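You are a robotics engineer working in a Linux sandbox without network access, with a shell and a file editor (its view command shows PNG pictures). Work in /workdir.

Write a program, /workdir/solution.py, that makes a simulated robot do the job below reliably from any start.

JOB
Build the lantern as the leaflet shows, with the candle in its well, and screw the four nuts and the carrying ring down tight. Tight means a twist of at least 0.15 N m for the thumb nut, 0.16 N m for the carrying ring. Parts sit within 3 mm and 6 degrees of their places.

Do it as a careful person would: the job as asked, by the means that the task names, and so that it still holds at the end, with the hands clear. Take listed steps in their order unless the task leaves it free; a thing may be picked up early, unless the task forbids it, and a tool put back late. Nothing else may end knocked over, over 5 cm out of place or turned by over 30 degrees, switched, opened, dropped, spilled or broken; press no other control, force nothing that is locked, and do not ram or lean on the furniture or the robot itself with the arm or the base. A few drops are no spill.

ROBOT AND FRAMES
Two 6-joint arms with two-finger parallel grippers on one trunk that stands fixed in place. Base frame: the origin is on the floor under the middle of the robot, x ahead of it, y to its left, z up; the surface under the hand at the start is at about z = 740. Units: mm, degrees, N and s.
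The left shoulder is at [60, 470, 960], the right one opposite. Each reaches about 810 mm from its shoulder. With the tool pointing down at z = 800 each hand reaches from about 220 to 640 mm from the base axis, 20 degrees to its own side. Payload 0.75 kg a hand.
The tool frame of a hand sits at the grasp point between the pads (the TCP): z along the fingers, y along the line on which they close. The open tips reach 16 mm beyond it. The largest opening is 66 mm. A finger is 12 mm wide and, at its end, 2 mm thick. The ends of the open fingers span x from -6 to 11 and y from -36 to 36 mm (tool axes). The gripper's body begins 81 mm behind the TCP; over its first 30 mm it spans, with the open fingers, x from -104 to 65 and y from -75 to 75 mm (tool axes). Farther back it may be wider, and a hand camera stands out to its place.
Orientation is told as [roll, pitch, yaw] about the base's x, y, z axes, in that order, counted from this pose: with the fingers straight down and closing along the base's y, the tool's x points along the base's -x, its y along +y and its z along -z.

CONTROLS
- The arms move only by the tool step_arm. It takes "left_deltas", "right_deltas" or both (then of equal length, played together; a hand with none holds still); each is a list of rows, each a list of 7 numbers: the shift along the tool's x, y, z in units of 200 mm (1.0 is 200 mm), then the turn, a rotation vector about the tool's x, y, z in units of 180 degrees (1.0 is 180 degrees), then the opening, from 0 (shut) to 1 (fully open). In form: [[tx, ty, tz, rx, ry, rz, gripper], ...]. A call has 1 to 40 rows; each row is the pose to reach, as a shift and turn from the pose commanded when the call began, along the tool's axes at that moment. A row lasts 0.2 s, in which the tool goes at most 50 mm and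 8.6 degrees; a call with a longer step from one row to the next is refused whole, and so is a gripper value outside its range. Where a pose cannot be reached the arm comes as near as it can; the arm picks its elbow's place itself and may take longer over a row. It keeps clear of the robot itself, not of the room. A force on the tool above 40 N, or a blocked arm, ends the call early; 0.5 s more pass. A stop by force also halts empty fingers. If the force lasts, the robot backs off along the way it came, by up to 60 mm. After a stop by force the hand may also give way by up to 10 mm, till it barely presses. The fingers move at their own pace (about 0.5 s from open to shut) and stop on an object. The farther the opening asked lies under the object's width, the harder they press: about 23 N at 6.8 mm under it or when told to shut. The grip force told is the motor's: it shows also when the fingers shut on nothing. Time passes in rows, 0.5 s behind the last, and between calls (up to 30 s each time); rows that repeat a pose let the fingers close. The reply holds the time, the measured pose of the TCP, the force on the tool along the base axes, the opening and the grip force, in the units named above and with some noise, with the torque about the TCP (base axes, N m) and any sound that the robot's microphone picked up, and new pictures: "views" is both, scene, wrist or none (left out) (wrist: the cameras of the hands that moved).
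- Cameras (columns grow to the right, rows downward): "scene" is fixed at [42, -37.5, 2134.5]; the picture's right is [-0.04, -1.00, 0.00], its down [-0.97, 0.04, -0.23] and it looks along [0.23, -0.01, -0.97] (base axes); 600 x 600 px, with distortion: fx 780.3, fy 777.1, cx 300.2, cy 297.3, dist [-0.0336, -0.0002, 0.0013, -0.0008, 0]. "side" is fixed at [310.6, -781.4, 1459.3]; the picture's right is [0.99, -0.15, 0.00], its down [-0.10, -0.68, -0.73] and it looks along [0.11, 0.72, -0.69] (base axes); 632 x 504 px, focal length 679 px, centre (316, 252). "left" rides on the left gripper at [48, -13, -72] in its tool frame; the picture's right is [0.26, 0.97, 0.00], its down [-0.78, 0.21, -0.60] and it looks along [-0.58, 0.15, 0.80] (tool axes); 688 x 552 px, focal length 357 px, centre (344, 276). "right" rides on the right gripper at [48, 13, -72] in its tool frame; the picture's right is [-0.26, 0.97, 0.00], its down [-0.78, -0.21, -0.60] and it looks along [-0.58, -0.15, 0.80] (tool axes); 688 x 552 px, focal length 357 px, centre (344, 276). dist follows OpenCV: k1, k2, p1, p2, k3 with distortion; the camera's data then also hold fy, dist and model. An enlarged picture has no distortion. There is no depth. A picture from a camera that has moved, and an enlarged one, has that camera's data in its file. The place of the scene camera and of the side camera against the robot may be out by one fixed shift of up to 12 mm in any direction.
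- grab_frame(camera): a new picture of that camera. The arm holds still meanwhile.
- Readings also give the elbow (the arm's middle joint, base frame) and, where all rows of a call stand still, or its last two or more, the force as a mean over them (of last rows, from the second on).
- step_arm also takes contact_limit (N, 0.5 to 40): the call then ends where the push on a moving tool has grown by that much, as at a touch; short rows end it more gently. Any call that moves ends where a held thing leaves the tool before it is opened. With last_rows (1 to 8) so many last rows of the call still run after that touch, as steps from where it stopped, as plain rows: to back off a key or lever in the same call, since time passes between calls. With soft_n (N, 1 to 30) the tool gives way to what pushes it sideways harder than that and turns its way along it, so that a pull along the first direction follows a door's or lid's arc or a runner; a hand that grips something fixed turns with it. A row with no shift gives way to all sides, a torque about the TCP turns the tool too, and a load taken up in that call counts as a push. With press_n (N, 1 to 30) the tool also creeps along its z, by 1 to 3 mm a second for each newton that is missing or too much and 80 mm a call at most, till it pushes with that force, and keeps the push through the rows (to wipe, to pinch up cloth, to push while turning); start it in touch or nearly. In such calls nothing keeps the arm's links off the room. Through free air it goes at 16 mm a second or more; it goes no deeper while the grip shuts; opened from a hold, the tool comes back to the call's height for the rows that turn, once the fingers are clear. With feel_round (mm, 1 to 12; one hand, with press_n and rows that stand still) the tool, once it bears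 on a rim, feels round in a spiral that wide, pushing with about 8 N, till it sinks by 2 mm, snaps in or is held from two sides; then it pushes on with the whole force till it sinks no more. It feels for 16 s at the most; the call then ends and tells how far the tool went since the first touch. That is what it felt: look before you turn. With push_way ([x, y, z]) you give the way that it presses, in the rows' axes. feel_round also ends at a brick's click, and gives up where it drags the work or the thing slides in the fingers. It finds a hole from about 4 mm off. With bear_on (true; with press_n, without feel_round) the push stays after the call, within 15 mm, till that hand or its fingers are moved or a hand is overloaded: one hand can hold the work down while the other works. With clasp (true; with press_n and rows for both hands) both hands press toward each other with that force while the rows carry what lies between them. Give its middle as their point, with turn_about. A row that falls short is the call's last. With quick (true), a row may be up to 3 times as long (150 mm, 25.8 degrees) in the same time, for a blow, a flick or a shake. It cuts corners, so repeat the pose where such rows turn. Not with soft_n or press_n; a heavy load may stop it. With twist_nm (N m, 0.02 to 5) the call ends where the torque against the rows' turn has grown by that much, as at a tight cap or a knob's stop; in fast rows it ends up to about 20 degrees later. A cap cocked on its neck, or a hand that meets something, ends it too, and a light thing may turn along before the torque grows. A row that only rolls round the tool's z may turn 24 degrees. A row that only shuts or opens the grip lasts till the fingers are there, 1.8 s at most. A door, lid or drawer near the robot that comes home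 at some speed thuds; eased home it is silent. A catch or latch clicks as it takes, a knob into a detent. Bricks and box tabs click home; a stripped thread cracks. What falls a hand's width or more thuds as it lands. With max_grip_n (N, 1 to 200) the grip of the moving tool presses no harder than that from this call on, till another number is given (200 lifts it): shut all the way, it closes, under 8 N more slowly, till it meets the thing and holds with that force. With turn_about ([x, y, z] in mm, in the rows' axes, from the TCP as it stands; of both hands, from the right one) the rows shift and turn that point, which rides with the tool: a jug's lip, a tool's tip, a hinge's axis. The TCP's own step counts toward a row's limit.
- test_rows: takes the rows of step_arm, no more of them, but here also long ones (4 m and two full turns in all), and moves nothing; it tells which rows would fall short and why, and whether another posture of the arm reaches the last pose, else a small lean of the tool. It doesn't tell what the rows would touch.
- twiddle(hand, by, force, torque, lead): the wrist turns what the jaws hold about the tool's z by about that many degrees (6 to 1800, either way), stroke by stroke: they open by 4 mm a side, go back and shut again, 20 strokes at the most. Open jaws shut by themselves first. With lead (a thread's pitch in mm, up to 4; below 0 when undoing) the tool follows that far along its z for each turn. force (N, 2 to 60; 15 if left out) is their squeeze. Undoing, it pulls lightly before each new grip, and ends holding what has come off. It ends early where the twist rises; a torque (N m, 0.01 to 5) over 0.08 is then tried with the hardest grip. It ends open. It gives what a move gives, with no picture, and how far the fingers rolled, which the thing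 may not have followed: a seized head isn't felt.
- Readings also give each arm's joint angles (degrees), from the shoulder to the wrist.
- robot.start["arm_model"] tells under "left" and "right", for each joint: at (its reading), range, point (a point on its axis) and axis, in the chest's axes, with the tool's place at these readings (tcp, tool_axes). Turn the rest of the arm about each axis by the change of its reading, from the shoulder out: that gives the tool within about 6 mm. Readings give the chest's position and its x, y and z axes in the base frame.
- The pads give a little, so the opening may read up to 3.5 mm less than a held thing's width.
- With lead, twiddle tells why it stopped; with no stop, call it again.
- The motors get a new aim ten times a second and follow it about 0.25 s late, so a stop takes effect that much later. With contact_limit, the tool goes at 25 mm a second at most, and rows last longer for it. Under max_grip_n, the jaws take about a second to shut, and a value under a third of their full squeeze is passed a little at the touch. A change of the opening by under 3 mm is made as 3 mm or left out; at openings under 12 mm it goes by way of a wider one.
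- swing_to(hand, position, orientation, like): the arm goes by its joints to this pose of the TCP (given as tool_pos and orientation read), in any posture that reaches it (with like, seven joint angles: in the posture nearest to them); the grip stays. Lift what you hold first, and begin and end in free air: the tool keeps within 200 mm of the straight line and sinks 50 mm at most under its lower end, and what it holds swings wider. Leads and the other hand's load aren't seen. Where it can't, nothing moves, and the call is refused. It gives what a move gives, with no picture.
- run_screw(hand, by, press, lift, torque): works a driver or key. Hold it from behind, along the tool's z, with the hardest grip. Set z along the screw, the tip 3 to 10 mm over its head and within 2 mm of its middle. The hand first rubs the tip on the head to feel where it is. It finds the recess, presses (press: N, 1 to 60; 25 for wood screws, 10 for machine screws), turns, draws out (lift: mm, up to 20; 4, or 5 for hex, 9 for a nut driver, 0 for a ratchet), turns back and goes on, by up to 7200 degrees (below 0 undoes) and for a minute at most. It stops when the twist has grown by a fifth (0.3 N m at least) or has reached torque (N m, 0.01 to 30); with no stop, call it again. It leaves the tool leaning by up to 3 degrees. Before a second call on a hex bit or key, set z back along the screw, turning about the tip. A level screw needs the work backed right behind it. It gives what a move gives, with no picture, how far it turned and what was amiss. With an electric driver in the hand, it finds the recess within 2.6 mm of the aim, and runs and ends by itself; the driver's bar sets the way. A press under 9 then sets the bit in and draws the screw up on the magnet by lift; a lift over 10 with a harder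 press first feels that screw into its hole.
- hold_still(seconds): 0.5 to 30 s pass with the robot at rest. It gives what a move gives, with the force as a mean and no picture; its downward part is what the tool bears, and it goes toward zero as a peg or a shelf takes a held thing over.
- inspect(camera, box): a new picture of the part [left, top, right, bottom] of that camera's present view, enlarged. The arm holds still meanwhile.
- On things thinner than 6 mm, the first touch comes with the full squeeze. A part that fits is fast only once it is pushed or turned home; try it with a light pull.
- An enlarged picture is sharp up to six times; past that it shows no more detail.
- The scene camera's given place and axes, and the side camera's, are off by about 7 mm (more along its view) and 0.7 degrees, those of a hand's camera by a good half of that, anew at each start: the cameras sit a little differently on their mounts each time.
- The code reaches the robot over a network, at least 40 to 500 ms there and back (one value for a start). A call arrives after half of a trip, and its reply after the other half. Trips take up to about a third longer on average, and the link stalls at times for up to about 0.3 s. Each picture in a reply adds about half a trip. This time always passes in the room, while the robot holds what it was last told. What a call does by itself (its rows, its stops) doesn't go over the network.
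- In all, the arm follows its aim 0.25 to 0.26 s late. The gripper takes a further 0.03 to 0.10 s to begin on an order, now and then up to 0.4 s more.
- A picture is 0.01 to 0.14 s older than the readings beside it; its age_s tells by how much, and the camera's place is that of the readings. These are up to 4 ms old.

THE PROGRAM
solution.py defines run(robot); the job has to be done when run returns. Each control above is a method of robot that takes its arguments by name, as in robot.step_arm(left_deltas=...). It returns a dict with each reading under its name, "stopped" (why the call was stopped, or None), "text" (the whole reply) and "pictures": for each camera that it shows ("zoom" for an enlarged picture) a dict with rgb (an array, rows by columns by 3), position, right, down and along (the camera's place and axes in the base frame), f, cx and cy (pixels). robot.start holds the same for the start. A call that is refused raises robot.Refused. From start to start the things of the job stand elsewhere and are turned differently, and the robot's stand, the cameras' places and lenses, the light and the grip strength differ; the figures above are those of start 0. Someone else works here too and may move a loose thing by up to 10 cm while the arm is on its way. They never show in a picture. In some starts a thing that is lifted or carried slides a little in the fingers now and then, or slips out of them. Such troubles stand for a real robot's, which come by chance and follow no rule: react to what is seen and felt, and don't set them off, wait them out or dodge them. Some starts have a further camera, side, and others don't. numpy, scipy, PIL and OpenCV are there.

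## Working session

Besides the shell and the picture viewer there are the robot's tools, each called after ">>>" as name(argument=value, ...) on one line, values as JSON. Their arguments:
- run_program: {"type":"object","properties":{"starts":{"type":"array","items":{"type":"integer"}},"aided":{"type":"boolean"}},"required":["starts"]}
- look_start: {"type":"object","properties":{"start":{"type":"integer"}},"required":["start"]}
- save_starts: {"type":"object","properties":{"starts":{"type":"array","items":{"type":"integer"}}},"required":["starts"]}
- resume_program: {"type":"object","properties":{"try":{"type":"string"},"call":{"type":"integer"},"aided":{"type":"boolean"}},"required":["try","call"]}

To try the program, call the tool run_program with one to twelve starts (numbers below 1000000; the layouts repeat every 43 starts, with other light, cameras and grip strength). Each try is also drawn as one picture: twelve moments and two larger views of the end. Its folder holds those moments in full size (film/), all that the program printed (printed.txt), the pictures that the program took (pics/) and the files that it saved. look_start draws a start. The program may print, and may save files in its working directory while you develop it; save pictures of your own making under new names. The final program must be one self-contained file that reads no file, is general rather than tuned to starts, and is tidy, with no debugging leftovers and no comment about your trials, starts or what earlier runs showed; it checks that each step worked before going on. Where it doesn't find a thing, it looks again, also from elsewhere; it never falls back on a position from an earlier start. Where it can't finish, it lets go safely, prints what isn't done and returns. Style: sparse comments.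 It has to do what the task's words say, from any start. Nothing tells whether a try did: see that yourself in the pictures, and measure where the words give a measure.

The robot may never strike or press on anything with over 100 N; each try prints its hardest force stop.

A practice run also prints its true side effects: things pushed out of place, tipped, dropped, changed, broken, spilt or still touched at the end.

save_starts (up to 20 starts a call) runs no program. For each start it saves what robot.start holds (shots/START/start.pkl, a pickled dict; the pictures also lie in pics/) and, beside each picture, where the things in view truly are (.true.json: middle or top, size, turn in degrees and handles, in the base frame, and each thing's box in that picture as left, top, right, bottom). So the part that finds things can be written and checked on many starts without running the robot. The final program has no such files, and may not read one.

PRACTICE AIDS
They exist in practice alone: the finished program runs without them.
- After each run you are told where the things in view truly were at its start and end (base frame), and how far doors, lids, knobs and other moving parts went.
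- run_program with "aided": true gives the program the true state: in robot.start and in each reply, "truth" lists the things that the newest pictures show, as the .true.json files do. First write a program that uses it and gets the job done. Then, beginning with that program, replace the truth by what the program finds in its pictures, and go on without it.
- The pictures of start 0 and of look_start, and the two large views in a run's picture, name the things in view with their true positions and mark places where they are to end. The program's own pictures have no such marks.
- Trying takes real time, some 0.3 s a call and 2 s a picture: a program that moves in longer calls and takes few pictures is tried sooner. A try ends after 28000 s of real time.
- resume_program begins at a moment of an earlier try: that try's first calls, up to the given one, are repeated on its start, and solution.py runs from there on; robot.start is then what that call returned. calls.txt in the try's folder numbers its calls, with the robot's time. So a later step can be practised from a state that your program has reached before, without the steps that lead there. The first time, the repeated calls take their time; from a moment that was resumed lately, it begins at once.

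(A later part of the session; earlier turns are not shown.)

```bash
cd /workdir/dev/src; cat 30_view.py 40_world.py
```

```text
# ---------------------------------------------------------------- pictures

class View:
    LINEAR = ((np.arange(256) / 255.0) ** 2.2).astype(np.float32)

    def __init__(self, picture):
        self.rgb = np.ascontiguousarray(picture["rgb"])
        self.h, self.w = self.rgb.shape[:2]
        U, _, V = np.linalg.svd(np.array([picture["right"], picture["down"], picture["along"]]).T)
        self.told = pose(picture["position"], U @ V)
        self.f = np.array([picture["f"], picture.get("fy", picture["f"])])
        self.c = np.array([picture["cx"], picture["cy"]]) - 0.5
        self.dist = picture.get("dist")
        self.linear = cv2.GaussianBlur(self.LINEAR[self.rgb], (0, 0), 0.7)
        self.soft = cv2.GaussianBlur(self.rgb.astype(np.float32), (0, 0), 0.9)
        self.fields = {}

    def pixels(self, P):
        x = P[..., :2] / np.maximum(P[..., 2:], 1e-3)
        if self.dist is not None:
            k1, k2, p1, p2, k3 = self.dist
            a, b = x[..., 0], x[..., 1]
            r = np.minimum(a * a + b * b, 2)
            x = np.stack([a * k + 2 * p1 * a * b + p2 * (r + 2 * a * a),
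                          b * k + p1 * (r + 2 * b * b) + 2 * p2 * a * b], -1)
        return x * self.f + self.c

    def inside(self, uv, border=3):
        return ((uv > border) & (uv < (self.w - 1 - border, self.h - 1 - border))).all(-1)

    def lookup(self, image, uv):
        uv = np.asarray(uv)
        u = np.clip(np.rint(uv[..., 0]), 0, self.w - 1).astype(np.intp)
        v = np.clip(np.rint(uv[..., 1]), 0, self.h - 1).astype(np.intp)
        return image[v, u]

    def edge_field(self, blur):
        """Edge directions as doubled-angle vectors, so that clutter cancels when they are blurred."""
        if not self.fields:
            gx, gy = (cv2.Sobel(self.soft, cv2.CV_32F, a, 1 - a, scale=1 / 8) for a in (1, 0))
            xx, xy, yy = (gx * gx).mean(2), (gx * gy).mean(2), (gy * gy).mean(2)
            self.grain = max(0.35, float(np.sqrt(np.percentile(xx + yy, 40))))
            scale = xx + yy + (3.5 * self.grain + 0.01 * self.soft.mean(2)) ** 2
            self.fields[0] = np.dstack([(xx - yy) / scale, 2 * xy / scale])
        if blur not in self.fields:
            self.fields[blur] = cv2.GaussianBlur(self.fields[0], (0, 0), blur) * max(1.0, 0.6 * blur)
        return self.fields[blur]

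    def edges_across(self, uv, normal, reach=5):
        """Offsets and strengths of the edges that cross each normal."""
        self.edge_field(0)
        steps = np.arange(-reach - 1, reach + 1.01, 0.5)
        along = normal[:, ::-1] * (-1, 1)
        strips = []
        for a in (-1.5, 0, 1.5):
            at = ((uv + a * along)[:, None] + steps[None, :, None] * normal[:, None]).astype(np.float32)
            strips.append(cv2.remap(self.linear, at[..., 0], at[..., 1], cv2.INTER_CUBIC,
                                    borderMode=cv2.BORDER_REPLICATE))
        strip = np.maximum(np.mean(strips, 0), 0)
        slope = norm(strip[:, 3:-1] - strip[:, 1:-3])
        level = 255 * strip ** (1 / 2.2)
        strength = norm(level[:, 3:-1] - level[:, 1:-3])[:, 1:-1] / np.sqrt(3) / self.grain
        a, b, c = slope[:, :-2], slope[:, 1:-1], slope[:, 2:]
        peak = (b >= a) & (b > c) & (strength > 1.8)
        sideways = np.abs(255 * np.maximum(strips[0], 0) ** (1 / 2.2) - 255 * np.maximum(strips[2], 0) ** (1 / 2.2))
        peak &= sideways[:, 3:-3].mean(2) / 3 / self.grain < 0.5 * strength + 0.3
        offset = steps[3:-3] + 0.25 * (a - c) / np.minimum(a - 2 * b + c, -1e-9) * peak
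        return offset, np.where(peak, strength / (strength + 4), 0)


class Fit:
    """A shape's pose in a picture, as a twist away from where it was expected."""

    def __init__(self, x, info=None, hit=(), uv=(), surprise=0.0):
        self.x, self.info, self.hit, self.uv, self.surprise = x, info, hit, uv, surprise
        self.hits, self.count = int(np.sum(hit)), len(hit)
        self.share = self.hits / max(self.count, 1)
        self.merit = self.hits - 0.5 * self.count

    def passes(self, least):
        return self.hits >= 12 and self.share >= least and self.surprise < (80 if self.hits > 10 + 0.7 * self.count else 30)


def project_edges(view, T, P, G):
    """Pixels, normals and their change with a twist of the shape, for its edge points P along G."""
    Pc = apply(T, P)
    uv = view.pixels(Pc)
    x, y, z = Pc.T
    D = np.zeros((len(P), 2, 3))
    D[:, 0, 0], D[:, 1, 1] = view.f[0] / z, view.f[1] / z
    D[:, 0, 2], D[:, 1, 2] = -view.f[0] * x / z ** 2, -view.f[1] * y / z ** 2
    D = D @ T[:3, :3]
    normal = unit(np.einsum("nij,nj->ni", D, G))[:, ::-1] * (1, -1)
    return uv, normal, np.concatenate([D, np.radians(np.cross(P[:, None], D))], 2)


def search(view, T, P, G, cov, tries):
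    """Twists, drawn from the prior and annealed, that lay the edge points on edges of the picture."""
    keep = rng.permutation(len(P))[:160]
    uv, normal, J = project_edges(view, T, P[keep], G[keep])
    spread = np.sqrt(np.einsum("nij,jk,nik->", J, cov, J) / len(uv))
    if spread < 1.2:
        return [np.zeros(6)]
    wanted = np.stack([normal[:, 0] ** 2 - normal[:, 1] ** 2, 2 * normal[:, 0] * normal[:, 1]], 1).astype(np.float32)
    prior = np.linalg.inv(cov)
    motion = np.einsum("nij,nik->jk", J, J) / len(uv)
    J = J.reshape(-1, 6).T
    xs = 1.2 * rng.standard_normal((int(tries * np.clip(spread / 8, 0.3, 3)), 6)) @ np.linalg.cholesky(cov).T
    xs[0] = 0
    for blur in [b for b in (8, 5, 3, 3, 2, 2) if b < spread / 3] + [1.5, 1, 1]:
        at = uv + (xs @ J).reshape(len(xs), -1, 2)
        score = (view.lookup(view.edge_field(blur), at) * wanted).sum(2) * view.inside(at, 0)
        score = score.mean(1) - 0.004 * np.einsum("ni,ij,nj->n", xs, prior, xs)
        order = xs[np.argsort(-score)[:400]]
        best, free = [], np.ones(len(order), bool)
        while free.any() and len(best) < 24:
            best.append(order[free.argmax()])
            d = order - best[-1]
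            free &= np.einsum("ni,ij,nj->n", d, motion, d) > (0.8 * blur) ** 2
        step = np.linalg.cholesky(np.linalg.inv(4 * motion / blur ** 2 + 3 * prior))
        counts = np.ceil(tries / 10 / (1 + np.arange(len(best)))).astype(int) + 10
        xs = np.repeat(best, counts, 0)
        xs = np.vstack([best, xs + rng.standard_normal(xs.shape) @ step.T])
    return best[:3] + [np.zeros(6)]


def refine(view, T, edges, cov, x):
    prior = np.linalg.inv(cov)
    for round_, widths in enumerate([(2.5, 2, 1.5)] + 3 * [(1.5, 1, 1)]):
        at = T @ twist(x)
        P, G, group = edges(at)
        if len(P) < 8:
            return Fit(x)
        uv, normal, J = project_edges(view, at, P, G)
        J = np.einsum("ni,nij->nj", normal, J)
        offset, strength = view.edges_across(uv, normal)
        rows, dx = np.arange(len(P)), np.zeros(6)
        for width in widths:
            miss = offset - (J @ dx)[:, None]
            k = (strength * np.exp(-0.5 * (miss / width) ** 2)).argmax(1)
            weight = strength[rows, k] / (1 + (miss[rows, k] / (0.6 * width)) ** 2) ** 2
            # the points of one edge share much of their error
            weight /= 0.3 ** 2 + 0.2 ** 2 * np.bincount(group, weight)[group]
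            info = J.T @ (weight[:, None] * J)
            dx = np.linalg.solve(info + prior, J.T @ (weight * offset[rows, k]) - prior @ x)
        x = untwist(twist(x) @ twist(dx))
        if round_ and np.std(J @ dx) < 0.3:
            break
    hit = (strength[rows, k] > 0.35) & (abs(offset[rows, k] - J @ dx) < 0.9)
    return Fit(x, info, hit, uv, float(x @ prior @ x))


def match(view, T, edges, cov, spread, tries=2500):
    """The best fit of a shape expected at T in the camera's frame; edges(T) gives its visible edge points."""
    P, G, _ = edges(T)
    if len(P) < 8:
        return Fit(np.zeros(6))
    fits = [refine(view, T, edges, cov, x) for x in search(view, T, P, G, spread, tries)]
    return max(fits, key=lambda f: f.hits - 0.3 * f.count - 0.3 * f.surprise)


# ---------------------------------------------------------------- what is where

FIT_NOISE = np.diag([0.08, 0.08, 0.08, 0.03, 0.03, 0.03]) ** 2
EDGE_ON_NOISE = np.diag([1.5, 0.08, 1.5, 0.03, 1.5, 0.03]) ** 2
ROUGH_NOISE = np.diag([1, 1, 2, 0.4, 0.4, 0.3]) ** 2


class Frame:
    """A pose in its parent's frame. Its error is six states of the world's Kalman filter."""

    def __init__(self, world, local, parent, sd):
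        self.world, n = world, len(world.P)
        self.at = slice(n, n + 6)
        world.P = np.pad(world.P, (0, 6))
        world.frames.append(self)
        self.put(local, parent, sd)

    @property
    def T(self):
        return self.local if self.parent is None else self.parent.T @ self.local

    @property
    def p(self):
        return self.T[:3, 3]

    def put(self, local, parent, sd):
        self.local, self.parent = local, parent
        self.world.P[self.at] = self.world.P[:, self.at] = 0
        self.loosen(sd)

    def loosen(self, sd, about=np.eye(4)):
        A = adjoint(about)
        self.world.P[self.at, self.at] += A @ np.diag(np.square(sd)) @ A.T

    def attach(self, parent):
        local, J = self.T, self.jacobian()
        if parent is not None:
            local, J = inv(parent.T) @ local, self.jacobian_in(parent)
        A = np.eye(len(self.world.P))
        A[self.at] = J
        self.local, self.parent, self.world.P = local, parent, A @ self.world.P @ A.T

    def own_jacobian(self):
        return np.eye(6)

    def jacobian(self):
        J = np.zeros((6, len(self.world.P)))
        if self.parent is not None:
            J = adjoint(inv(self.local)) @ self.parent.jacobian()
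        J[:, self.at] = self.own_jacobian()
        return J

    def jacobian_in(self, other):
        return self.jacobian() - adjoint(inv(self.T) @ other.T) @ other.jacobian()

    def doubt_in(self, other):
        H = self.jacobian_in(other)
        return H @ self.world.P @ H.T

    def correct(self, x):
        self.local = self.local @ twist(x)

    def under(self, other):
        return self is other or (self.parent is not None and self.parent.under(other))


class Joints(Frame):
    """The wrist's flange, from the joints' readings and their unknown offsets."""

    def __init__(self, world, hand, q):
        self.hand, self.q, self.offsets = hand, q, np.zeros(6)
        root = Frame(world, pose(shoulder(hand)), None, (4, 4, 4, 0.3, 0.3, 0.3))
        super().__init__(world, np.eye(4), root, (1, 1, 1.3, 2, 2.5, 2.5))
        self.correct(0)

    def correct(self, x):
        self.offsets = self.offsets + x
        self.local = shifted(forward(self.hand, self.q + self.offsets), -shoulder(self.hand))

    def own_jacobian(self):
        T, axes, points = chain(self.hand, self.q + self.offsets)
        return np.hstack([np.radians(np.cross(axes, T[:3, 3] - points)) @ T[:3, :3], axes @ T[:3, :3]]).T


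class Body(Frame):
    def __init__(self, world, kind):
        super().__init__(world, np.eye(4), None, np.ones(6))
        self.kind, self.shape = kind, SHAPES[kind]
        self.found, self.tumbled, self.ferried, self.seat, self.pinch = False, False, 0, None, None

    @property
    def middle(self):
        return apply(self.T, self.shape.middle)

    def solids(self):
        return [(self.T, s) for s in self.shape.solids]

    def load(self):
        """This body and all that stands on it."""
        return [self] + [b for group in self.world.parts.values() for b in group if b is not self and b.under(self)]

    def nudge(self, shift, turn, lift=0.0, lean=0.0):
        """Allows for a move along the table, and perhaps a little off it."""
        self.loosen((shift, shift, lift, lean, lean, turn), inv(self.T) @ pose(self.middle))
        if lean_of(self.T) > 30:
            self.loosen((0.3, 0.3, 0.3, 2, 2, 12))

    def slacken(self, by, slide=0):
        """Allows for a held body's shifting and turning between the pads."""
        turn = 0.4 if self.kind in ("nut", "cowl") else 1.0
        sd = by * np.array([0.8, 0.25, 0.6, turn, turn, 0.5 * turn]) + slide * np.array([2, 0, 2, 0, 6, 0])
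        self.loosen(sd, inv(self.local) @ pose(PAD))
        self.loosen((0, 0, 0, 0, 0, 6 * by * (self.kind == "ring")))

    def square(self, tool):
        """Allows for the pads' laying a held body flat between them."""
        local = inv(tool.T) @ self.T
        at, squeezed = apply(local @ self.pinch, PAD), local[:3, :3] @ self.pinch[:3, 1]
        self.put(shifted(turned(local, np.degrees(np.cross(squeezed, Y)), at), -at[1] * Y), tool, np.zeros(6))
        self.slacken(1.5)

    def mishaps(self):
        """Shifts and widens the estimate, in turn, for each way in which the body may have slipped or been pushed."""
        P, local, held = self.world.P, self.local, self.parent in self.world.tools
        for level, sag in ((1, 0), (3, 0), (1.5, 13), (1.5, 24))[:4 if held else 2]:
            self.world.P = P.copy()
            if held:
                self.local = shifted(local, -sag * self.parent.T[2, :3] * (1, 0, 1))
                self.slacken(2.5, level)
            else:
                self.nudge(3.4 * level, 7 * level, *2 * [0.7 * level * (self.parent is not None)])
            yield level + sag / 12

    def rest(self, T, shift=2.0, turn=2.0):
        self.put(T, None, np.zeros(6))
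        self.nudge(shift, turn, *((0.1, 0.03) if lean_of(T) < 1 else (0.7, 6)))
        self.seat = None
        for body in self.load():
            body.found = True

    def forget(self):
        self.put(self.T, None, np.ones(6))
        self.seat = None
        for body in self.load():
            body.found = False


class Seat:
    """Where a part belongs, and how far above that it first meets what guides it."""

    def __init__(self, kind, parent, local, period, entry):
        self.kind, self.parent, self.local, self.period, self.entry = kind, parent, local, period, entry
        self.bite = {"ring": 1.3, "nut": 2.5, "candle": 2.5}.get(kind, 4.5)
        self.leeway = 6.0 if kind == "pane" else 2.9
        self.thread, self.tight = kind in ("nut", "ring"), False

    @property
    def T(self):
        return self.parent.T @ self.local

    @property
    def body(self):
        return next((b for b in self.parent.world.parts[self.kind] if b.seat is self), None)

    @property
    def holder(self):
        return self.parent.parent or self.parent

    @property
    def done(self):
        return self.body is not None and self.tight == self.thread

    @property
    def empty(self):
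        return not any(b.found and b.parent not in b.world.tools and norm(b.p - self.T[:3, 3]) < 15
                       for b in self.parent.world.parts[self.kind])

    def targets(self, T=None):
        T = self.T if T is None else T
        return [T @ flat(0, 0, (self.entry - 4) * self.thread, yaw) for yaw in range(0, 360, self.period or 15)]

    def nearest(self, body):
        yaw = yaw_of(inv(self.T) @ body.T)
        return self.T @ flat(0, 0, 0, yaw - wrap(yaw, self.period) if self.period else yaw)

    def miss(self, body):
        return untwist(inv(self.nearest(body)) @ body.T)

    def sunk(self, body):
        """How far a body's foot has gone in; of a wide one, its highest corner."""
        P = body.shape.points * (self.kind in ("pane", "roof"))
        return self.entry - apply(inv(self.T) @ body.T, P[P[:, 2] < 0.1])[:, 2].max()

    def guides(self, body):
        x = self.miss(body)
        return (norm(x[:2]) < self.leeway + 0.6 and 0.6 * self.bite < self.sunk(body) < self.entry + 4
                and norm(x[3:5]) < 12 and abs(x[5]) < (25 if self.kind == "post" else 6))

    def holds(self, body):
        x = self.miss(body)
        return norm(x[:2]) < self.leeway and abs(x[2]) < 2.7 and norm(x[3:]) < 5.5

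    def takes(self, body):
        return self.guides(body) if self.thread else self.holds(body)


class World:
    def __init__(self):
        self.P, self.frames, self.arms = np.zeros((0, 0)), [], {}
        self.parts = {kind: [Body(self, kind) for _ in range(4 if kind in ("post", "pane", "nut") else 1)]
                      for kind in SHAPES}
        base, roof, board, rack = map(self.one, ("base", "roof", "board", "rack"))
        self.seats = {
            "post": [Seat("post", base, flat(50 * a, 50 * b, 19, 180 + 90 * k), 360, 138) for k, (a, b) in enumerate(CORNERS)],
            "candle": [Seat("candle", base, flat(0, 0, 19), 0, 5)],
            "pane": [Seat("pane", base, flat(0, 0, 24, 90 * k) @ flat(0, 50, 0), 180, 115) for k in range(4)],
            "roof": [Seat("roof", base, flat(0, 0, 139), 90, 18)],
            "cowl": [Seat("cowl", roof, flat(0, 0, 44), 0, 24)],
            "nut": [Seat("nut", base, flat(50 * a, 50 * b, 147), 0, 10) for a, b in CORNERS],
            "ring": [Seat("ring", roof, flat(0, 0, 60), 0, 8)]}
        self.slots = {"post": [Seat("post", board, flat(35 * a, 35 * b, 10), 90, 26) for a, b in CORNERS],
                      "pane": [Seat("pane", rack, flat(x, 0, 6, 90), 180, 14) for x in (-75, -25, 25, 75)]}
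        for kind, sd in (("post", (0.5, 0.5, 0.2, 0.1, 0.1, 1)), ("pane", (1, 0.4, 0.2, 1, 0.1, 0.3))):
            for body, slot in zip(self.parts[kind], self.slots[kind]):
                body.put(slot.local, slot.parent, sd)

    @property
    def bodies(self):
        return [b for group in self.parts.values() for b in group if b.found]

    @property
    def tools(self):
        return [arm.tool for arm in self.arms.values()]

    def one(self, kind):
        return self.parts[kind][0]

    def absorb(self, H, cov, x, info):
        """Takes in the best twist x of a measurement with the prior cov and the information info."""
        prior = np.linalg.inv(cov)
        gain = self.P @ H.T @ prior
        self.P = self.P - gain @ (cov - np.linalg.inv(info + prior)) @ gain.T
        self.P = (self.P + self.P.T) / 2
        step = gain @ x
        for frame in self.frames:
            frame.correct(step[frame.at])

    def assume(self, body, T, sd):
        """Takes in that a body lies within sd of the pose T, which rides with its parent."""
        H = body.jacobian_in(body.parent)
        cov, info = H @ self.P @ H.T + FIT_NOISE, np.diag(1 / np.square(sd))
        self.absorb(H, cov, np.linalg.solve(info + np.linalg.inv(cov), info @ untwist(inv(body.T) @ T)), info)

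    def screens(self, camera, but=()):
        """What may hide an edge: solids in the camera's frame, each with a margin."""
        back = inv(camera.T)
        found = [(back @ T, s, 0.5) for b in self.bodies if b not in but and not b.shape.clear for T, s in b.solids()]
        found.append((back, PLATFORM, 3))
        for arm in self.arms.values():
            if camera is arm.camera:
                found += [(back @ T, s, -2 if but and but[0].shape.clear else 0.6) for T, s in arm.fingers(arm.T)]
            else:
                found += [(back @ T, s, 5) for T, s in arm.solids()]
        return found

    @staticmethod
    def unhidden(view, P, screens):
        """Which of the points P, in the camera's frame, show in the view."""
        ok = (P[:, 2] > 15) & view.inside(view.pixels(P))
        rays, far = unit(P), norm(P)
        for T, solid, margin in screens:
            middle = apply(T, solid.middle)
            reach = solid.radius + margin
            near = ok & (norm(np.cross(rays, middle)) < reach) & (far > norm(middle) - reach)
            if near.any():
                back = inv(T)
                ok[near] = ~solid.hides(apply(back, P[near]), back[:3, 3], margin)
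        return ok

    def edges(self, view, parts, screens):
        """A function that gives the visible edge points of some rigidly joined shapes at a pose."""
        def visible(T):
            found = []
            for k, (shape, local) in enumerate(parts):
                P, G, group = shape.outline(inv(T @ local)[:3, 3])
                found.append((apply(local, P), G @ local[:3, :3].T, group + 100 * k))
            P, G, group = map(np.concatenate, zip(*found))
            own = [(T @ local, s, -0.15) for shape, local in parts if not shape.clear for s in shape.solids]
            ok = self.unhidden(view, apply(T, P), screens + own)
            return P[ok], G[ok], group[ok]
        return visible

    def fit(self, view, camera, bodies, noise=FIT_NOISE, near=None):
        """Fits bodies as one rigid group, looking no farther than near (mm and degrees) if that is given."""
        first = bodies[0]
        H = first.jacobian_in(camera)
        cov = spread = H @ self.P @ H.T + noise
        if near is not None:
            A = adjoint(pose(first.shape.middle))
            spread = np.linalg.inv(np.linalg.inv(cov) + np.linalg.inv(A @ np.diag(np.repeat(near, 3) ** 2.0) @ A.T))
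        edges = self.edges(view, [(b.shape, inv(first.T) @ b.T) for b in bodies], self.screens(camera, bodies))
        fit = match(view, inv(camera.T) @ first.T, edges, cov, spread)
        fit.H, fit.cov = H, cov
        return fit

    def prefer(self, view, camera, body, others, bonus, noise=FIT_NOISE):
        """Moves a body to one of some other local poses if that fits clearly better. Tells whether it did."""
        options, scores = [body.local] + others, []
        for body.local in options:
            fit = self.fit(view, camera, [body], noise)
            scores.append(fit.hits - 0.65 * fit.count - 0.3 * fit.surprise + bonus * (not scores))
        body.local = options[int(np.argmax(scores))]
        return body.local is not options[0]

    def rewind(self, view, camera, body):
        """Turns a body's estimate about its axis to where it fits best."""
        body.loosen((0, 0, 0, 0, 0, 8))
        self.prefer(view, camera, body, [body.local @ flat(0, 0, 0, yaw) for yaw in range(20, 180, 20)], 0)

    def measure(self, view, camera, bodies, least=0.55, wary=False, **options):
        """As fit, and a good fit corrects the estimate. If wary, a poor fit gives way to a clearly better one farther off."""
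        body, fit = bodies[0], self.fit(view, camera, bodies, **options)
        fit.good, kept = fit.passes(least), (self.P, body.local)
        for level in body.mishaps() if wary else ():
            if fit.good and fit.share > 0.72:
                break
            other = self.fit(view, camera, bodies, **options)
            better = other.merit > fit.merit + fit.good * (4 + 0.08 * fit.count)
            if better and other.passes(least + 0.08) and other.hits > 12 + 4 * level:
                fit, other.good, kept = other, True, (self.P, body.local)
        self.P, body.local = kept
        if fit.good:
            self.absorb(fit.H, fit.cov, fit.x, fit.info)
        return fit
```

```bash
cd /workdir/dev/src; cat 45_find.py 50_arm.py; cat ../dry.py ../dryall.sh; nproc
```

```text
# ---------------------------------------------------------------- finding things

# Bounds on log(green), log(red / blue) and log(red / green), all against the table's grey.
BROWN, WOOD = ((-1.6, 0.07, 0.05), (-0.42, 0.42, 0.25)), ((-0.5, 0.24, 0.06), (0.4, 0.65, 0.23))
WHITE, GREY = ((0.08, -0.16, -0.08), (1, 0.14, 0.06)), ((-0.55, -0.07, -0.04), (0.18, 0.08, 0.04))
COLOURS = {"base": BROWN, "roof": BROWN, "board": WOOD, "rack": WOOD, "leaflet": WHITE, "post": WHITE, "pane": WHITE,
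           "candle": ((-0.25, 0.085, -0.02), (0.7, 0.27, 0.085)), "cowl": ((-2.5, 0.55, 0.36), (0.6, 1.7, 0.85)),
           "nut": ((-1.8, 0.68, 0.08), (0.9, 2.4, 0.35)), "ring": ((-4, -0.3, -0.15), (-0.58, 0.07, 0.05))}
AREA = ((150, -760), (800, 640))


def grid(lo, hi, step, z=TABLE):
    x, y = np.meshgrid(np.arange(lo[0], hi[0], step), np.arange(lo[1], hi[1], step), indexing="ij")
    return np.dstack([x, y, np.full(x.shape, z, float)])


def resting(kind, turn):
    R = rot(turn)
    return pose(-(SHAPES[kind].points @ R[2]).min() * Z, R)


def ways_to_rest(kind):
    """A part's stable poses on a table, the usual one first, each with the turn after which it looks the same."""
    turns = {"base": [((0, 0, 0), 90)], "board": [((0, 0, 0), 90)], "rack": [((0, 0, 0), 180)],
             "roof": [((0, 0, 0), 90)], "pane": [((90, 0, 0), 180)],
             "post": [((0, 0, 0), 90), ((90, 0, 0), 180)], "ring": [((104, 0, 0), 360), ((0, 0, 0), 180)],
             "candle": [((0, 0, 0), 0), ((90, 0, 0), 360)], "cowl": [((0, 0, 0), 0), ((180, 0, 0), 0)],
             "nut": [((0, 0, 0), 0), ((180, 0, 0), 0), ((90, 0, 0), 180)]}
    return [(resting(kind, turn), period) for turn, period in turns[kind]]


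def level(T, ways):
    """The stable pose that is nearest to T."""
    rest = min((r for r, _ in ways), key=lambda r: abs(lean_of(r) - lean_of(T)))
    k = 2 if 30 < lean_of(rest) < 150 else 0
    yaw = np.degrees(np.arctan2(T[1, k], T[0, k]) - np.arctan2(rest[1, k], rest[0, k]))
    return flat(*T[:2, 3], TABLE, yaw) @ rest


class Sight:
    """A picture with its camera, and what of the table it shows."""

    def __init__(self, world, view, camera, enlarge=None):
        self.world, self.view, self.camera, self.enlarge = world, view, camera, enlarge
        P = grid((250, -400), (650, 400), 8).reshape(-1, 3)
        colours = view.lookup(view.soft, self.pixels(P[self.shows(P)]))
        colours = colours if len(colours) > 200 else view.soft[::4, ::4].reshape(-1, 3)
        plain = (colours[:, 1] > 75) & (np.ptp(colours, axis=1) < 0.18 * colours[:, 1])
        grey = np.median(colours[plain] if plain.any() else colours, 0)
        r, g, b = np.log((view.soft + 2) / (grey + 2)).transpose(2, 0, 1)
        self.tones = np.dstack([g, r - b, r - g])

    def pixels(self, P):
        return self.view.pixels(apply(inv(self.camera.T), P))

    def shows(self, P, but=()):
        return self.world.unhidden(self.view, apply(inv(self.camera.T), P), self.world.screens(self.camera, but))

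    def mask(self, bounds):
        return ((self.tones > bounds[0]) & (self.tones < bounds[1])).all(2).astype(np.float32)

    def unexplained(self, kind):
        """Where the kind's colour shows and no known thing of that colour accounts for it."""
        mask = self.mask(COLOURS[kind])
        known = [(T, s) for b in self.world.bodies if COLOURS[b.kind] == COLOURS[kind] for T, s in b.solids()]
        known += [(T, s) for arm in self.world.arms.values() for T, s in arm.solids()] + [(np.eye(4), PLATFORM)]
        for T, solid in known:
            P = apply(inv(self.camera.T) @ T, solid.points)
            if P[:, 2].min() > 5:
                outline = cv2.convexHull(np.clip(self.view.pixels(P), -5000, 5000).astype(np.int32))
                cv2.fillConvexPoly(mask, outline, 0)
        return mask

    def blobs(self, kind, ways, area=AREA):
        """Poses on the table at which a part would cover its colour, with the table round it; the best first."""
        view, shape = self.view, SHAPES[kind]
        own, table = self.unexplained(kind), self.mask(GREY)
        solids = shape.solids if kind == "ring" else shape.solids[:1]
        size = 2 * max(s.radius for s in solids)
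        inner = np.vstack([s.middle + 0.8 * (s.skin(size / 7) - s.middle) for s in solids])
        inner = inner[rng.permutation(len(inner))[:70]]
        hull, middle = np.vstack([s.points for s in solids]), shape.middle
        places = grid(*area, np.clip(size / 16, 2.5, 16)).reshape(-1, 3)
        places = places[apply(inv(self.camera.T), places)[:, 2] > 30]
        places = places[view.inside(self.pixels(places), -view.w / 4)]
        if not len(places):
            return []
        scale = view.f[0] / np.median(norm(places - self.camera.p))
        near = cv2.blur(own, (max(3, int(size * scale * 0.7)),) * 2)
        outward = np.array([heading(a)[:2] for a in range(0, 360, 24)])
        found = []
        for rest, period in ways:
            at = places[view.lookup(near, self.pixels(places + apply(rest, middle)[2] * Z)) > 0.12]
            for yaw in np.arange(-period / 2, period / 2, 10) if period else [0]:
                T = flat(0, 0, 0, yaw) @ shifted(rest, -apply(rest, middle) * (1, 1, 0))
                uv = self.pixels(at[:, None] + apply(T, inner))
                seen = view.inside(uv, 0)
                score = (view.lookup(own, uv) * seen).sum(1) / np.maximum(seen.sum(1), 0.7 * len(inner))
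                best = np.argsort(-score)[:400]
                uv = self.pixels(at[best, None] + apply(T, hull))
                corners = np.take_along_axis(uv, (uv @ outward.T).argmax(1)[..., None], 1)
                uv = corners + (1.5 + 3 * scale) * outward
                score = score[best] * (0.45 + 0.55 * view.lookup(table, uv).mean(1)) - 0.5 * view.lookup(own, uv).mean(1)
                found += [(s, at[k], T) for s, k in zip(score, best) if s > 0.2]
        picked = []
        for score, place, T in sorted(found, key=lambda f: -f[0]):
            if len(picked) < 8 and all(norm(place - other) > 0.6 * size for _, other, _ in picked):
                picked.append((score, place, T))
        return [(score, shifted(T, place)) for score, place, T in picked]

    def close_up(self, bodies):
        """An enlarged picture of the bodies, if the camera is far from them."""
        if self.enlarge is None:
            return self.view
        uv = self.pixels(np.vstack([apply(b.T, b.shape.points) for b in bodies]))
        half = int(np.clip(np.ptp(uv, axis=0).max() / 2 + 14, 55, 220))
        u, v = np.clip((uv.min(0) + uv.max(0)) / 2, half, (self.view.w - half, self.view.h - half)).astype(int).tolist()
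        return self.enlarge([u - half, v - half, u + half, v + half])

    def confirms(self, body, least=0.6, near=None):
        group = body.load()
        return self.world.measure(self.close_up(group), self.camera, group, least, noise=ROUGH_NOISE, near=near).good

    def finds_in(self, body, seats):
        """Looks for a lost body in some seats or slots."""
        for seat in seats:
            body.put(seat.local @ flat(0, 0, 4 * seat.thread), seat.parent, (0.7, 0.7, 2.5, 0.7, 0.7, 2))
            body.found = True
            if body.kind == "ring":
                self.world.rewind(self.close_up([body]), self.camera, body)
            if self.confirms(body, 0.7):
                return True
        body.forget()
        return False

    def track(self, body):
        """Finds a body that was pushed away, with all that stands on it, by its edges."""
        start, trials = body.T, []
        for shift in grid((-90, -90), (91, 91), 45, 0).reshape(-1, 3):
            body.rest(shifted(start, shift), 40, 20)
            fit = self.world.fit(self.view, self.camera, body.load(), ROUGH_NOISE, (20, 12))
            trials.append((fit.hits / (fit.count + 15), body.T @ twist(fit.x)))
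        body.rest(level(max(trials, key=lambda t: t[0])[1], ways_to_rest(body.kind)), 20, 10)
        if not self.confirms(body, near=(4, 4)):
            body.rest(start, 6, 4)

    def discover(self, body, ways, area=AREA):
        """Looks for a body that is not yet found, by its colour first and then by its edges."""
        trials, group = [], body.load()
        for score, T in self.blobs(body.kind, ways, area):
            body.rest(T, 40, 30)
            if self.shows(apply(T, body.shape.points), group + self.world.parts["pane"]).mean() > 0.3:
                fit = self.world.fit(self.view, self.camera, group, ROUGH_NOISE, (6, 6))
                trials.append((score + fit.hits / (fit.count + 10), T @ twist(fit.x) if fit.share > 0.5 else T))
        for score, T in sorted(trials, key=lambda t: -t[0])[:3]:
            body.rest(level(T, ways), 40, 30)
            if score > 0.7 and self.confirms(body, near=(5, 8)):
                return True
        body.forget()
        return False

    def table_front(self):
        """How near to the robot the table is seen to come."""
        nearest = min(apply(b.T, b.shape.points)[:, 0].min() for b in self.world.bodies)
        P = grid((150, -380), (nearest + 8, 380), 3)[::-1]
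        seen = self.shows(P.reshape(-1, 3)).reshape(P.shape[:2])
        tone = self.view.lookup(self.tones[..., 0], self.pixels(P))
        for k in range(2, len(P) - 2):
            both = seen[k - 2:k + 3].all(0)
            if both.sum() < 30 or np.median(np.ptp(tone[k - 2:k + 3, both], axis=0)) > 0.06:
                return min(P[k, 0, 0], nearest)
        return min(170, nearest)

    def find_leaflet(self):
        """It stands behind the parts and faces the robot."""
        leaflet, white = self.world.one("leaflet"), self.mask(WHITE)
        places = np.array([b.p for b in self.world.bodies])
        inner = leaflet.shape.middle + 0.95 * (leaflet.shape.solids[0].skin(25) - leaflet.shape.middle)
        trials = []
        for x in (20, 90, 160):
            for y in (-100, 0, 100, 200):
                leaflet.rest(flat(places[:, 0].max() + x, self.world.one("base").p[1] + y, TABLE), 200, 15)
                fit = self.world.fit(self.view, self.camera, [leaflet], near=(40, 9))
                T = leaflet.T @ twist(fit.x)
                trials.append((fit.hits / (fit.count + 15) + 0.5 * self.view.lookup(white, self.pixels(apply(T, inner))).mean(), T))
        score, T = max(trials, key=lambda t: t[0])
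        leaflet.rest(flat(*T[:2, 3], TABLE, yaw_of(T)), 4, 1)
        if score < 0.6:
            leaflet.forget()
        return leaflet.found


# ---------------------------------------------------------------- the arms

FRICTION = np.array([0.15, 0.65, 0.3, 0.15, 0.2, 0.2])
STIFFNESS = np.array([43, 265, 227, 78, 37, 10.4])
LOWEST = np.array([-150, -95, 25, -110, 12, -165])
HIGHEST = np.array([150, 66, 170, 110, 121, 165])
PARKED = np.array([-70.0, -35, 110, 0, 95, -50])
FLEX = np.array([0.3, 0.3, 0.3, 0.06, 0.06, 0.06])


def between(A, B, t):
    return pose(A[:3, 3] + t * (B[:3, 3] - A[:3, 3]), A[:3, :3] @ rot(t * rotvec(inv(A) @ B)))


def strides(arms, a, b):
    """The aims that lead from a to b in rows that are short enough."""
    x = np.array([untwist(inv(forward(arm.hand, p)) @ forward(arm.hand, q)) for arm, p, q in zip(arms, a, b)])
    ends = np.linspace(a, b, 2 + int(max(norm(x[:, :3]).max() / 46, norm(x[:, 3:]).max() / 8)))
    return [b] if len(ends) == 2 else [aim for p, q in zip(ends, ends[1:]) for aim in strides(arms, p, q)]


def play(paths, free=True, **options):
    """Takes arms along paths of joint readings, leading each joint by its friction. Returns why they stopped, if so."""
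    arms = list(paths)
    count = max(map(len, paths.values()))
    todo = [np.array([paths[arm][min(k, len(paths[arm]) - 1)] for arm in arms]) for k in range(count)]
    while todo:
        start = before = np.array([arm.q for arm in arms])
        aims = [np.array([arm.aim for arm in arms])]
        lead = aims[0] - start
        while todo and len(aims) < 36:
            lead = np.clip(lead + 4 * (todo[0] - before), -FRICTION, FRICTION)
            before = todo.pop(0)
            aims += strides(arms, aims[-1], before + lead)
        if len(aims) > 41:
            todo.insert(0, before)
        aims = np.array(aims[1:41])
        rows = {arm.hand + "_deltas": arm.rows(aims[:, k]) for k, arm in enumerate(arms)}
        reply = arms[0].robot.step_arm(**rows, **options)
        for k, arm in enumerate(arms):
            arm.read(reply)
            arm.aim = arm.q.copy() if reply["stopped"] else aims[-1, k]
            if free and not reply["stopped"]:
                lag = arm.aim - arm.q
                stuck = lag - np.clip(lag, -1.3 * FRICTION, 1.3 * FRICTION)
                arm.aim = arm.aim - np.where(abs(arm.q - start[k]) > 0.15, 0.7 * (lag - lead[k]), stuck)
        if reply["stopped"]:
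            return reply["stopped"]
    return None


class Arm:
    def __init__(self, robot, world, hand):
        self.robot, self.world, self.hand = robot, world, hand
        read = self.read_pose(robot.start)
        self.mount = inv(read) @ View(robot.start["pictures"][hand]).told
        self.joints = Joints(world, hand, inverse(hand, read))
        self.wrist = Frame(world, np.eye(4), self.joints, (1.2, 1.2, 0.7, 0.3, 0.3, 0.3))
        self.tool = Frame(world, np.eye(4), self.wrist, FLEX)
        self.camera = Frame(world, self.mount, self.tool, (2.8, 2.8, 4.9, 0.25, 0.25, 0.25))
        self.aim = self.q.copy()
        self.read(robot.start)
        self.opening, self.width, self.view = MAX_GAP, 0.0, None
        world.arms[hand] = self

    @property
    def q(self):
        return self.joints.q

    @property
    def T(self):
        return self.tool.T

    @property
    def held(self):
        return next((b for b in self.world.bodies if b.parent is self.tool), None)

    @property
    def parked(self):
        return abs(self.q - PARKED).max() < 8

    @property
    def gripping(self):
        return self.opening == 0 and max(self.width - 4.5, 0.6) < self.gap < self.width + 2.5

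    def read_pose(self, reply):
        turn = Rotation.from_euler("xyz", reply[self.hand + "_orientation"], degrees=True)
        return pose(reply[self.hand + "_tool_pos"], turn.as_matrix() @ TOOL_DOWN)

    def read(self, reply):
        self.gap = reply[self.hand + "_finger_gap"]
        self.force = np.array(reply.get(self.hand + "_mean force", reply[self.hand + "_contact_force"]))
        self.torque = reply[self.hand + "_moment"][2]
        self.arrive(self.read_pose(reply), np.delete(reply[self.hand + "_joint angles"], 2))
        return reply

    def arrive(self, read, near):
        q = inverse(self.hand, read, near)
        keep, at = np.exp(-norm(q - self.q) / 40), self.tool.at
        self.world.P[at] *= keep
        self.world.P[:, at] *= keep
        self.tool.loosen(FLEX * np.sqrt(1 - keep ** 2))
        self.tool.local = twist(keep * untwist(self.tool.local))
        self.joints.q = q
        self.joints.correct(0)

    def picture(self):
        self.view = View(self.robot.grab_frame(camera=self.hand)["pictures"][self.hand])
        self.arrive(self.view.told @ inv(self.mount), self.q)
        return self.view

    def sight_fingers(self, view):
        """Fixes the camera's place on the hand by the fingertips in its picture."""
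        H = self.tool.jacobian_in(self.camera)
        cov = H @ self.world.P @ H.T + FIT_NOISE
        edges = self.world.edges(view, [(fingertips_shape(self.gap), np.eye(4))], [])
        fit = match(view, inv(self.camera.local), edges, cov, cov)
        if fit.share > 0.7:
            self.world.absorb(H, cov, fit.x, fit.info)
        return fit.share > 0.7

    def fingers(self, T):
        return [(T @ pose(side * self.gap / 2 * Y), solid) for side, solid in FINGERS.items()]

    def solids(self, q=None):
        q = self.q if q is None else q
        T, points, limbs = self.pose_at(q), chain(self.hand, q + self.joints.offsets)[2], []
        for a, b in (points[1:3], points[2:4]):
            z = unit(b - a)
            y = unit(np.cross(Z, z))
            limbs.append((pose(a, np.array([np.cross(y, z), y, z]).T), LIMB))
        return self.fingers(T) + [(T, s) for s in PALM + [LENS]] + limbs

    def skin(self, q=None):
        return np.vstack([apply(T, solid.skin(20)) for T, solid in self.solids(q)])

    def solve(self, T):
        """The readings at which the tool truly has the pose T."""
        nominal = shifted(inv(self.joints.parent.T) @ T @ inv(self.wrist.local @ self.tool.local), shoulder(self.hand))
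        return inverse(self.hand, nominal) - self.joints.offsets

    def pose_at(self, q):
        flange = shifted(forward(self.hand, q + self.joints.offsets), -shoulder(self.hand))
        return self.joints.parent.T @ flange @ self.wrist.local @ self.tool.local

    def strain(self, T):
        """How awkward each of the poses T is; infinite where the arm cannot take it."""
        q = self.solve(T)
        cost = ((np.maximum(60 - q[..., 2], 0) / 20) ** 2 + (q[..., 3] / 70) ** 2 + ((180 - lean_of(T)) / 28) ** 2
                + (np.maximum(35 - q[..., 4], 0) / 15) ** 2 + (np.maximum(abs(q[..., 5]) - 110, 0) / 35) ** 2)
        return np.where(((q > LOWEST) & (q < HIGHEST)).all(-1), cost, np.inf)

    def play(self, path, **options):
        return play({self: path}, **options)

    def rows(self, aims):
        back = inv(forward(self.hand, self.aim))
        return [[*map(float, untwist(back @ forward(self.hand, q)) / (200, 200, 200, 180, 180, 180)),
                 self.opening / MAX_GAP] for q in aims]

    def line(self, T, step=30.0, start=None):
        A = self.T if start is None else start
        x = untwist(inv(A) @ T)
        n = int(max(1, np.ceil(norm(x[:3]) / step), np.ceil(norm(x[3:]) / min(6, step))))
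        return [self.solve(between(A, T, (k + 1) / n)) for k in range(n)]

    def curve(self, corners, step=38.0):
        """Rows along straight pieces in joint space, eased at both ends."""
        qs = np.vstack([np.linspace(a, b, 25)[1:] for a, b in zip([self.q] + corners, corners)])
        qs = np.vstack([self.q, qs])
        poses = [forward(self.hand, q) for q in qs]
        steps = np.array([untwist(inv(A) @ B) for A, B in zip(poses, poses[1:])])
        effort = np.max([norm(steps[:, :3]) / step, norm(steps[:, 3:]) / 7.2, abs(np.diff(qs, axis=0)).max(1) / 14], 0)
        effort = np.r_[0, np.cumsum(effort + 1e-9)]
        pace = np.ones(int(np.ceil(effort[-1])) + 1)
        pace[[0, -1]] = 0.5
        marks = np.cumsum(pace) / pace.sum() * effort[-1]
        return list(np.array([np.interp(marks, effort, q) for q in qs.T]).T)

    def move(self, T, step=30.0, **options):
        path = self.line(T, step)
        return self.play(path + path[-1:], **options)

    def settle(self, T, point=(0, 0, 0), within=0.6, tries=6):
        """Corrects until a point of the tool is within so many mm of where it lies with the tool at T."""
        for _ in range(tries):
            miss = apply(T, point) - apply(self.T, point)
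            if norm(miss * (1, 1, 0.6)) < within and norm(rotvec(inv(self.T) @ T)) < 0.3 + within / 2:
                return True
            if self.move(T):
                break
        return False

    def sway(self, T, point, press, reach, turn=(0, 0), rows=12, lead_in=()):
        """Bears down from T with a force that grows from press[0] to press[1], while a point of the tool
        sways by reach in all directions, rocks by turn[0] and twists by turn[1]."""
        q, at = self.solve(T), apply(T, point)
        _, axes, pivots = chain(self.hand, q + self.joints.offsets)
        J = np.cross(axes, at - pivots) / 1000
        give = np.degrees(J / STIFFNESS[:, None])
        soft = give[:, :2] * np.array([1, 0, 0, 1, 1, 1])[:, None]
        soft = soft @ np.linalg.inv(1000 * np.radians(J[:, :2].T @ soft))
        sink = -give[:, 2] + 0.5 * soft @ (1000 * np.radians(J[:, :2].T @ give[:, 2]))
        spin = np.array([self.solve(turned(T, axis, at)) - q for axis in (X, Y, Z)]).T
        path, phase = list(lead_in), rng.uniform(0, 360)
        for k in range(1, rows + 1):
            force, size = (np.interp(k, (1, rows), x) for x in (press, reach))
            side = np.sin(k * np.pi / 3) * heading(phase + 11 * k)
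            angles = turn[0] * np.cross(side, Z) + turn[1] * np.sin(k * np.pi / 4) * Z
            path.append(q + force * sink + soft @ (size * side[:2]) + spin @ angles)
        return self.play(path + path[-1:], free=False)

    def roll(self, angle, step, **options):
        """Turns the wrist alone; a positive angle tightens."""
        ends = np.linspace(0, angle * SIDE[self.hand], int(abs(angle) / step) + 2)[1:]
        aims = self.aim + np.outer(np.r_[ends, ends[-1]], np.arange(6) == 5)
        reply = self.read(self.robot.step_arm(**{self.hand + "_deltas": self.rows(aims)}, **options))
        self.aim = self.q.copy() if reply["stopped"] else aims[-1]
        return reply["stopped"]

    def bear(self, force):
        """Pushes what the hand holds with about this force."""
        _, axes, pivots = chain(self.hand, self.q + self.joints.offsets)
        levers = np.cross(axes, apply(self.T, PAD) - pivots) / 1000
        self.play([self.q + np.degrees(levers @ force / STIFFNESS)], free=False)

    def twist_felt(self):
        return np.mean([self.read(self.robot.hold_still(seconds=0.5))[self.hand + "_moment"][2] for _ in range(4)])

    def shut(self, width):
        self.width = width
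        self.grip(0)

    def rise(self, height):
        self.move(self.pose_at(raised(self, self.T, self.T[2, 3] + height)), step=15)

    def grip(self, opening):
        self.opening = opening
        self.read(self.robot.step_arm(**{self.hand + "_deltas": self.rows([self.aim] * 2)}))
# kinematic dry run of the planning on the saved layouts
import sys; sys.path.insert(0,'/workdir/dev')
from h import *
class Fake:
    def __init__(s,st): s.start=st
def setup(n):
    st,tp=saved(n); job=Job(Fake(st)); w=job.world; r=np.random.default_rng(n)
    for k in('base','rack','board','roof','candle','cowl'):
        w.one(k).rest([T for kk,T,_ in tp if kk==k][0])
    for p,yaw in zip(w.parts['post'],(90,0,0,-90)): pass
    for p in w.parts['post']:
        T=min([T for k,T,_ in tp if k=='post'],key=lambda T:norm(T[:3,3]-p.p)); p.local=inv(w.one('board').T)@T
    dx,dy=w.one('rack').p[:2]-(455,150); job.front=195+dx
    w.one('leaflet').rest(flat(640+dx,dy+50,TABLE))
    nuts=[T for k,T,_ in tp if k=='nut']
    def free():
        while 1:
            p=np.array([r.uniform(225,340)+dx,r.uniform(-380,300)+dy,TABLE])
            if Relief(w).height(p,34)<TABLE+1: return p
    for b,T in zip(w.parts['nut'],nuts): b.rest(T)
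    for b in w.parts['nut'][len(nuts):]: b.rest(flat(*free()))
    w.one('ring').rest(flat(*free(),r.uniform(0,360))@ways_to_rest('ring')[0][0])
    for a in job.arms: a.arrive(forward(a.hand,PARKED),PARKED)
    job.map_table()
    return job
def d(move,T): return f"{move.arm.hand[0]}{move.cost:.0f}/{180-lean_of(T@move.taken):.0f}"
def dry(n):
    job=setup(n); o=[f'{n}:']; t=time.time()
    job.search=lambda *a,**k:None
    job.reach_for=lambda move,body:o.append(f'f-{body.kind}')
    job.close_on=job.lift=lambda *a:None
    job.set_down=lambda arm,body,T: body.rest(T)
    job.insert=lambda arm,body,slot,T: body.put(inv(slot.parent.T)@T,slot.parent,np.ones(6))
    def mb():
        c,way,holds=plan_carry(job.arms,job.base,job.site,Relief(job.world,[job.base]))
        o.append(f'B{job.site[0,3]:.0f},{job.site[1,3]:.0f},{yaw_of(job.site):.0f} c{c:.0f}'); job.base.rest(way[-1])
    job.move_base=mb
    try:
        job.make_room()
        for kind,seats in job.seats.items():
            k=0
            while any(s.body is None for s in seats):
                k+=1; assert k<9
                body,seat,move=job.choose(kind)
                if move is None: job.ferry(body); continue
                if move.cost>13 and job.ferry(body,seat,move.cost-5): continue
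                if move.cost>(17 if kind=='ring' else 7): o.append(kind+':'+d(move,body.T))
                if kind=='pane': o.append(f'z{apply(move.held,PAD)[2]:.0f}+{release(Relief(job.world,[body]),body,move.target@move.held,True)[1]}')
                if 0:
                    arm=move.arm; other=[a for a in job.arms if a is not arm][0]
                    q=arm.solve(shifted(move.target,(seat.T[2,3]+seat.entry+12-move.target[2,3])*Z)@move.held); arm.arrive(forward(arm.hand,q),q)
                    got=[]; other.play=lambda path:got.append(path[-1]); t1=time.time()
                    job.stand_by(arm,apply(seat.T,(seat.entry+10)*Z),seat.T[:3,1] if kind=='pane' else None)
                    if got:
                        C=other.pose_at(got[0])@other.camera.local; v=apply(seat.T,(seat.entry+10)*Z)-C[:3,3]
                        o.append(f'w{norm(v):.0f}/{abs(unit(v)@seat.T[:3,1]):.1f}')
                    else: o.append('NOWIT-'+kind)
                    arm.arrive(forward(arm.hand,PARKED),PARKED)
                body.put(inv(seat.parent.T)@move.target,seat.parent,np.ones(6)); body.seat=seat
    except Exception as e: o.append(f'FAIL {e!r}')
    print(' '.join(o),f'{time.time()-t:.0f}s',flush=True)
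if __name__=='__main__':
    for n in map(int,sys.argv[1:]): dry(n)
export OMP_NUM_THREADS=1; cd /workdir; (python3 dev/dry.py $(seq 0 21) > /tmp/d1.txt 2>&1 &  python3 dev/dry.py $(seq 22 42) > /tmp/d2.txt 2>&1; wait); cat /tmp/d1.txt /tmp/d2.txt
2
```

```bash
cd /workdir; cat /tmp/d1.txt /tmp/d2.txt | cut -c1-230; ls runs | tail -30
```

```text
0: f-nut f-nut B300,-27,0 c5 pane:l9/31 z84+20 z76+0 z76+0 z84+0 11s
1: f-ring B290,-11,0 c5 z76+0 z84+20 z76+0 z84+0 12s
2: f-nut B300,-3,75 c5 z76+0 z76+0 z76+0 z76+0 f-ring 14s
3: f-nut B290,-32,0 c5 pane:l10/31 z84+20 z76+0 z76+0 z76+0 f-ring 14s
4: f-candle B330,26,0 c6 post:r9/31 z76+0 z76+0 z76+0 z76+0 nut:r10/39 8s
5: f-cowl B270,-9,0 c6 z76+0 z76+0 z76+0 z76+0 f-ring 15s
6: f-candle f-nut f-ring B320,13,0 c7 z76+0 z76+0 z76+0 z84+0 nut:r9/39 11s
7: B390,91,0 c8 post:r9/39 post:r11/46 f-post f-candle z76+0 z76+0 z76+0 z84+10 roof:r8/31 nut:r7/31 7s
8: f-nut B330,10,0 c4 z76+0 z76+0 z76+0 z76+0 9s
9: f-ring B290,-3,0 c4 z76+0 z76+0 z76+0 z76+0 13s
10: f-nut f-candle z76+0 z76+0 z76+0 z84+20 f-ring 15s
11: f-ring B310,-21,75 c8 f-candle z76+0 z76+0 z76+0 z76+0 13s
12: B290,-29,0 c6 pane:l9/31 z84+20 z76+0 z76+0 z84+0 f-ring 11s
13: f-cowl B310,-81,0 c8 f-candle pane:r9/22 z92+10 z76+0 z84+0 z84+10 14s
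14: f-nut f-nut f-ring B330,-10,0 c7 z76+0 z84+10 z76+0 z76+0 9s
15: B320,18,0 c6 z76+0 z76+0 z76+0 z76+0 7s
16: f-nut B290,-13,0 c6 z76+0 z84+0 z84+20 z76+0 f-ring 15s
17: f-nut B340,-52,75 c9 pane:l10/31 z84+20 z76+0 z76+0 pane:l8/31 z84+20 nut:r10/39 8s
18: f-candle f-nut B280,-60,0 c5 z84+10 z76+0 z76+0 z76+0 f-ring 17s
19: f-candle pane:r8/22 z84+10 pane:r10/31 z84+20 pane:l7/22 z84+10 z84+10 13s
20: f-cowl f-nut f-ring B290,-11,0 c7 z76+0 z84+10 z76+0 z84+0 15s
21: f-nut B320,12,0 c4 z76+0 z76+0 z76+0 z76+0 8s
22: f-nut f-nut B290,-42,0 c7 pane:l14/39 z84+20 z76+0 z76+0 z76+0 13s
23: f-cowl B320,-119,75 c5 f-candle z76+0 z84+10 z84+10 pane:l8/22 z84+10 f-ring 17s
24: f-cowl f-nut B290,-15,0 c6 z76+0 z84+10 z76+0 z84+0 14s
25: f-nut B290,-13,0 c5 z76+0 z84+10 z76+0 z84+0 ring:r19/14 12s
26: f-ring B310,-21,75 c5 z76+0 z76+0 z76+0 z76+0 13s
27: z76+0 z76+0 z76+0 z76+20 ring:l18/26 12s
28: B410,-136,75 c8 f-candle pane:r17/31 z84+20 pane:l14/39 z84+20 pane:l15/39 z84+20 f-pane pane:r17/46 z92+20 cowl:l9/39 nut:r8/39 nut:r10/39 9s
29: f-nut f-nut f-ring B340,-84,0 c4 f-candle pane:r12/31 z92+20 z76+0 z76+0 pane:l9/31 z84+20 18s
30: f-ring B290,-32,0 c4 f-candle pane:l10/31 z84+20 z76+0 z76+0 z76+0 13s
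31: B320,-20,0 c5 z76+0 z76+0 z76+0 pane:l9/31 z84+20 f-cowl 8s
32: B290,-22,0 c4 z76+0 z84+10 z76+0 z76+0 10s
33: f-cowl f-nut f-nut f-ring B310,-18,75 c7 z76+0 z76+0 z76+0 z76+0 14s
34: f-cowl B290,-8,0 c5 z76+0 z76+0 z76+0 z76+0 10s
35: f-candle f-nut B320,22,0 c6 post:r7/22 z76+0 z76+0 z76+0 z76+0 10s
36: f-candle pane:r22/31 z102+20 z76+0 z76+0 z76+0 14s
37: f-candle f-nut f-nut f-ring B310,-22,75 c5 z76+0 z84+10 z76+0 z76+0 15s
38: f-nut f-nut B300,-28,0 c9 pane:l10/31 z84+20 z76+0 z76+0 z76+0 14s
39: f-nut f-nut B300,13,60 c6 z76+0 z76+0 z76+0 z76+0 f-ring 18s
40: f-nut f-nut B310,-95,60 c7 f-candle z76+0 z84+10 z76+0 z84+10 f-ring 19s
41: f-cowl B370,-25,0 c9 post:r8/22 z76+0 z84+0 z84+10 pane:l15/39 z84+20 4s
42: f-nut B290,2,0 c4 z76+0 z76+0 z76+0 z76+0 f-ring 14s
025_start27
025_start3
025_start32
025_start4
025_start8
026_start0
026_start15
026_start21
026_start3
026_start32
026_start8
027_start0
027_start10
027_start19
027_start28
027_start29
027_start32
027_start5
027_start6
028_start32
029_start19
030_start19
031_start11
031_start13
031_start17
031_start22
031_start23
031_start38
031_start41
031_start7
```

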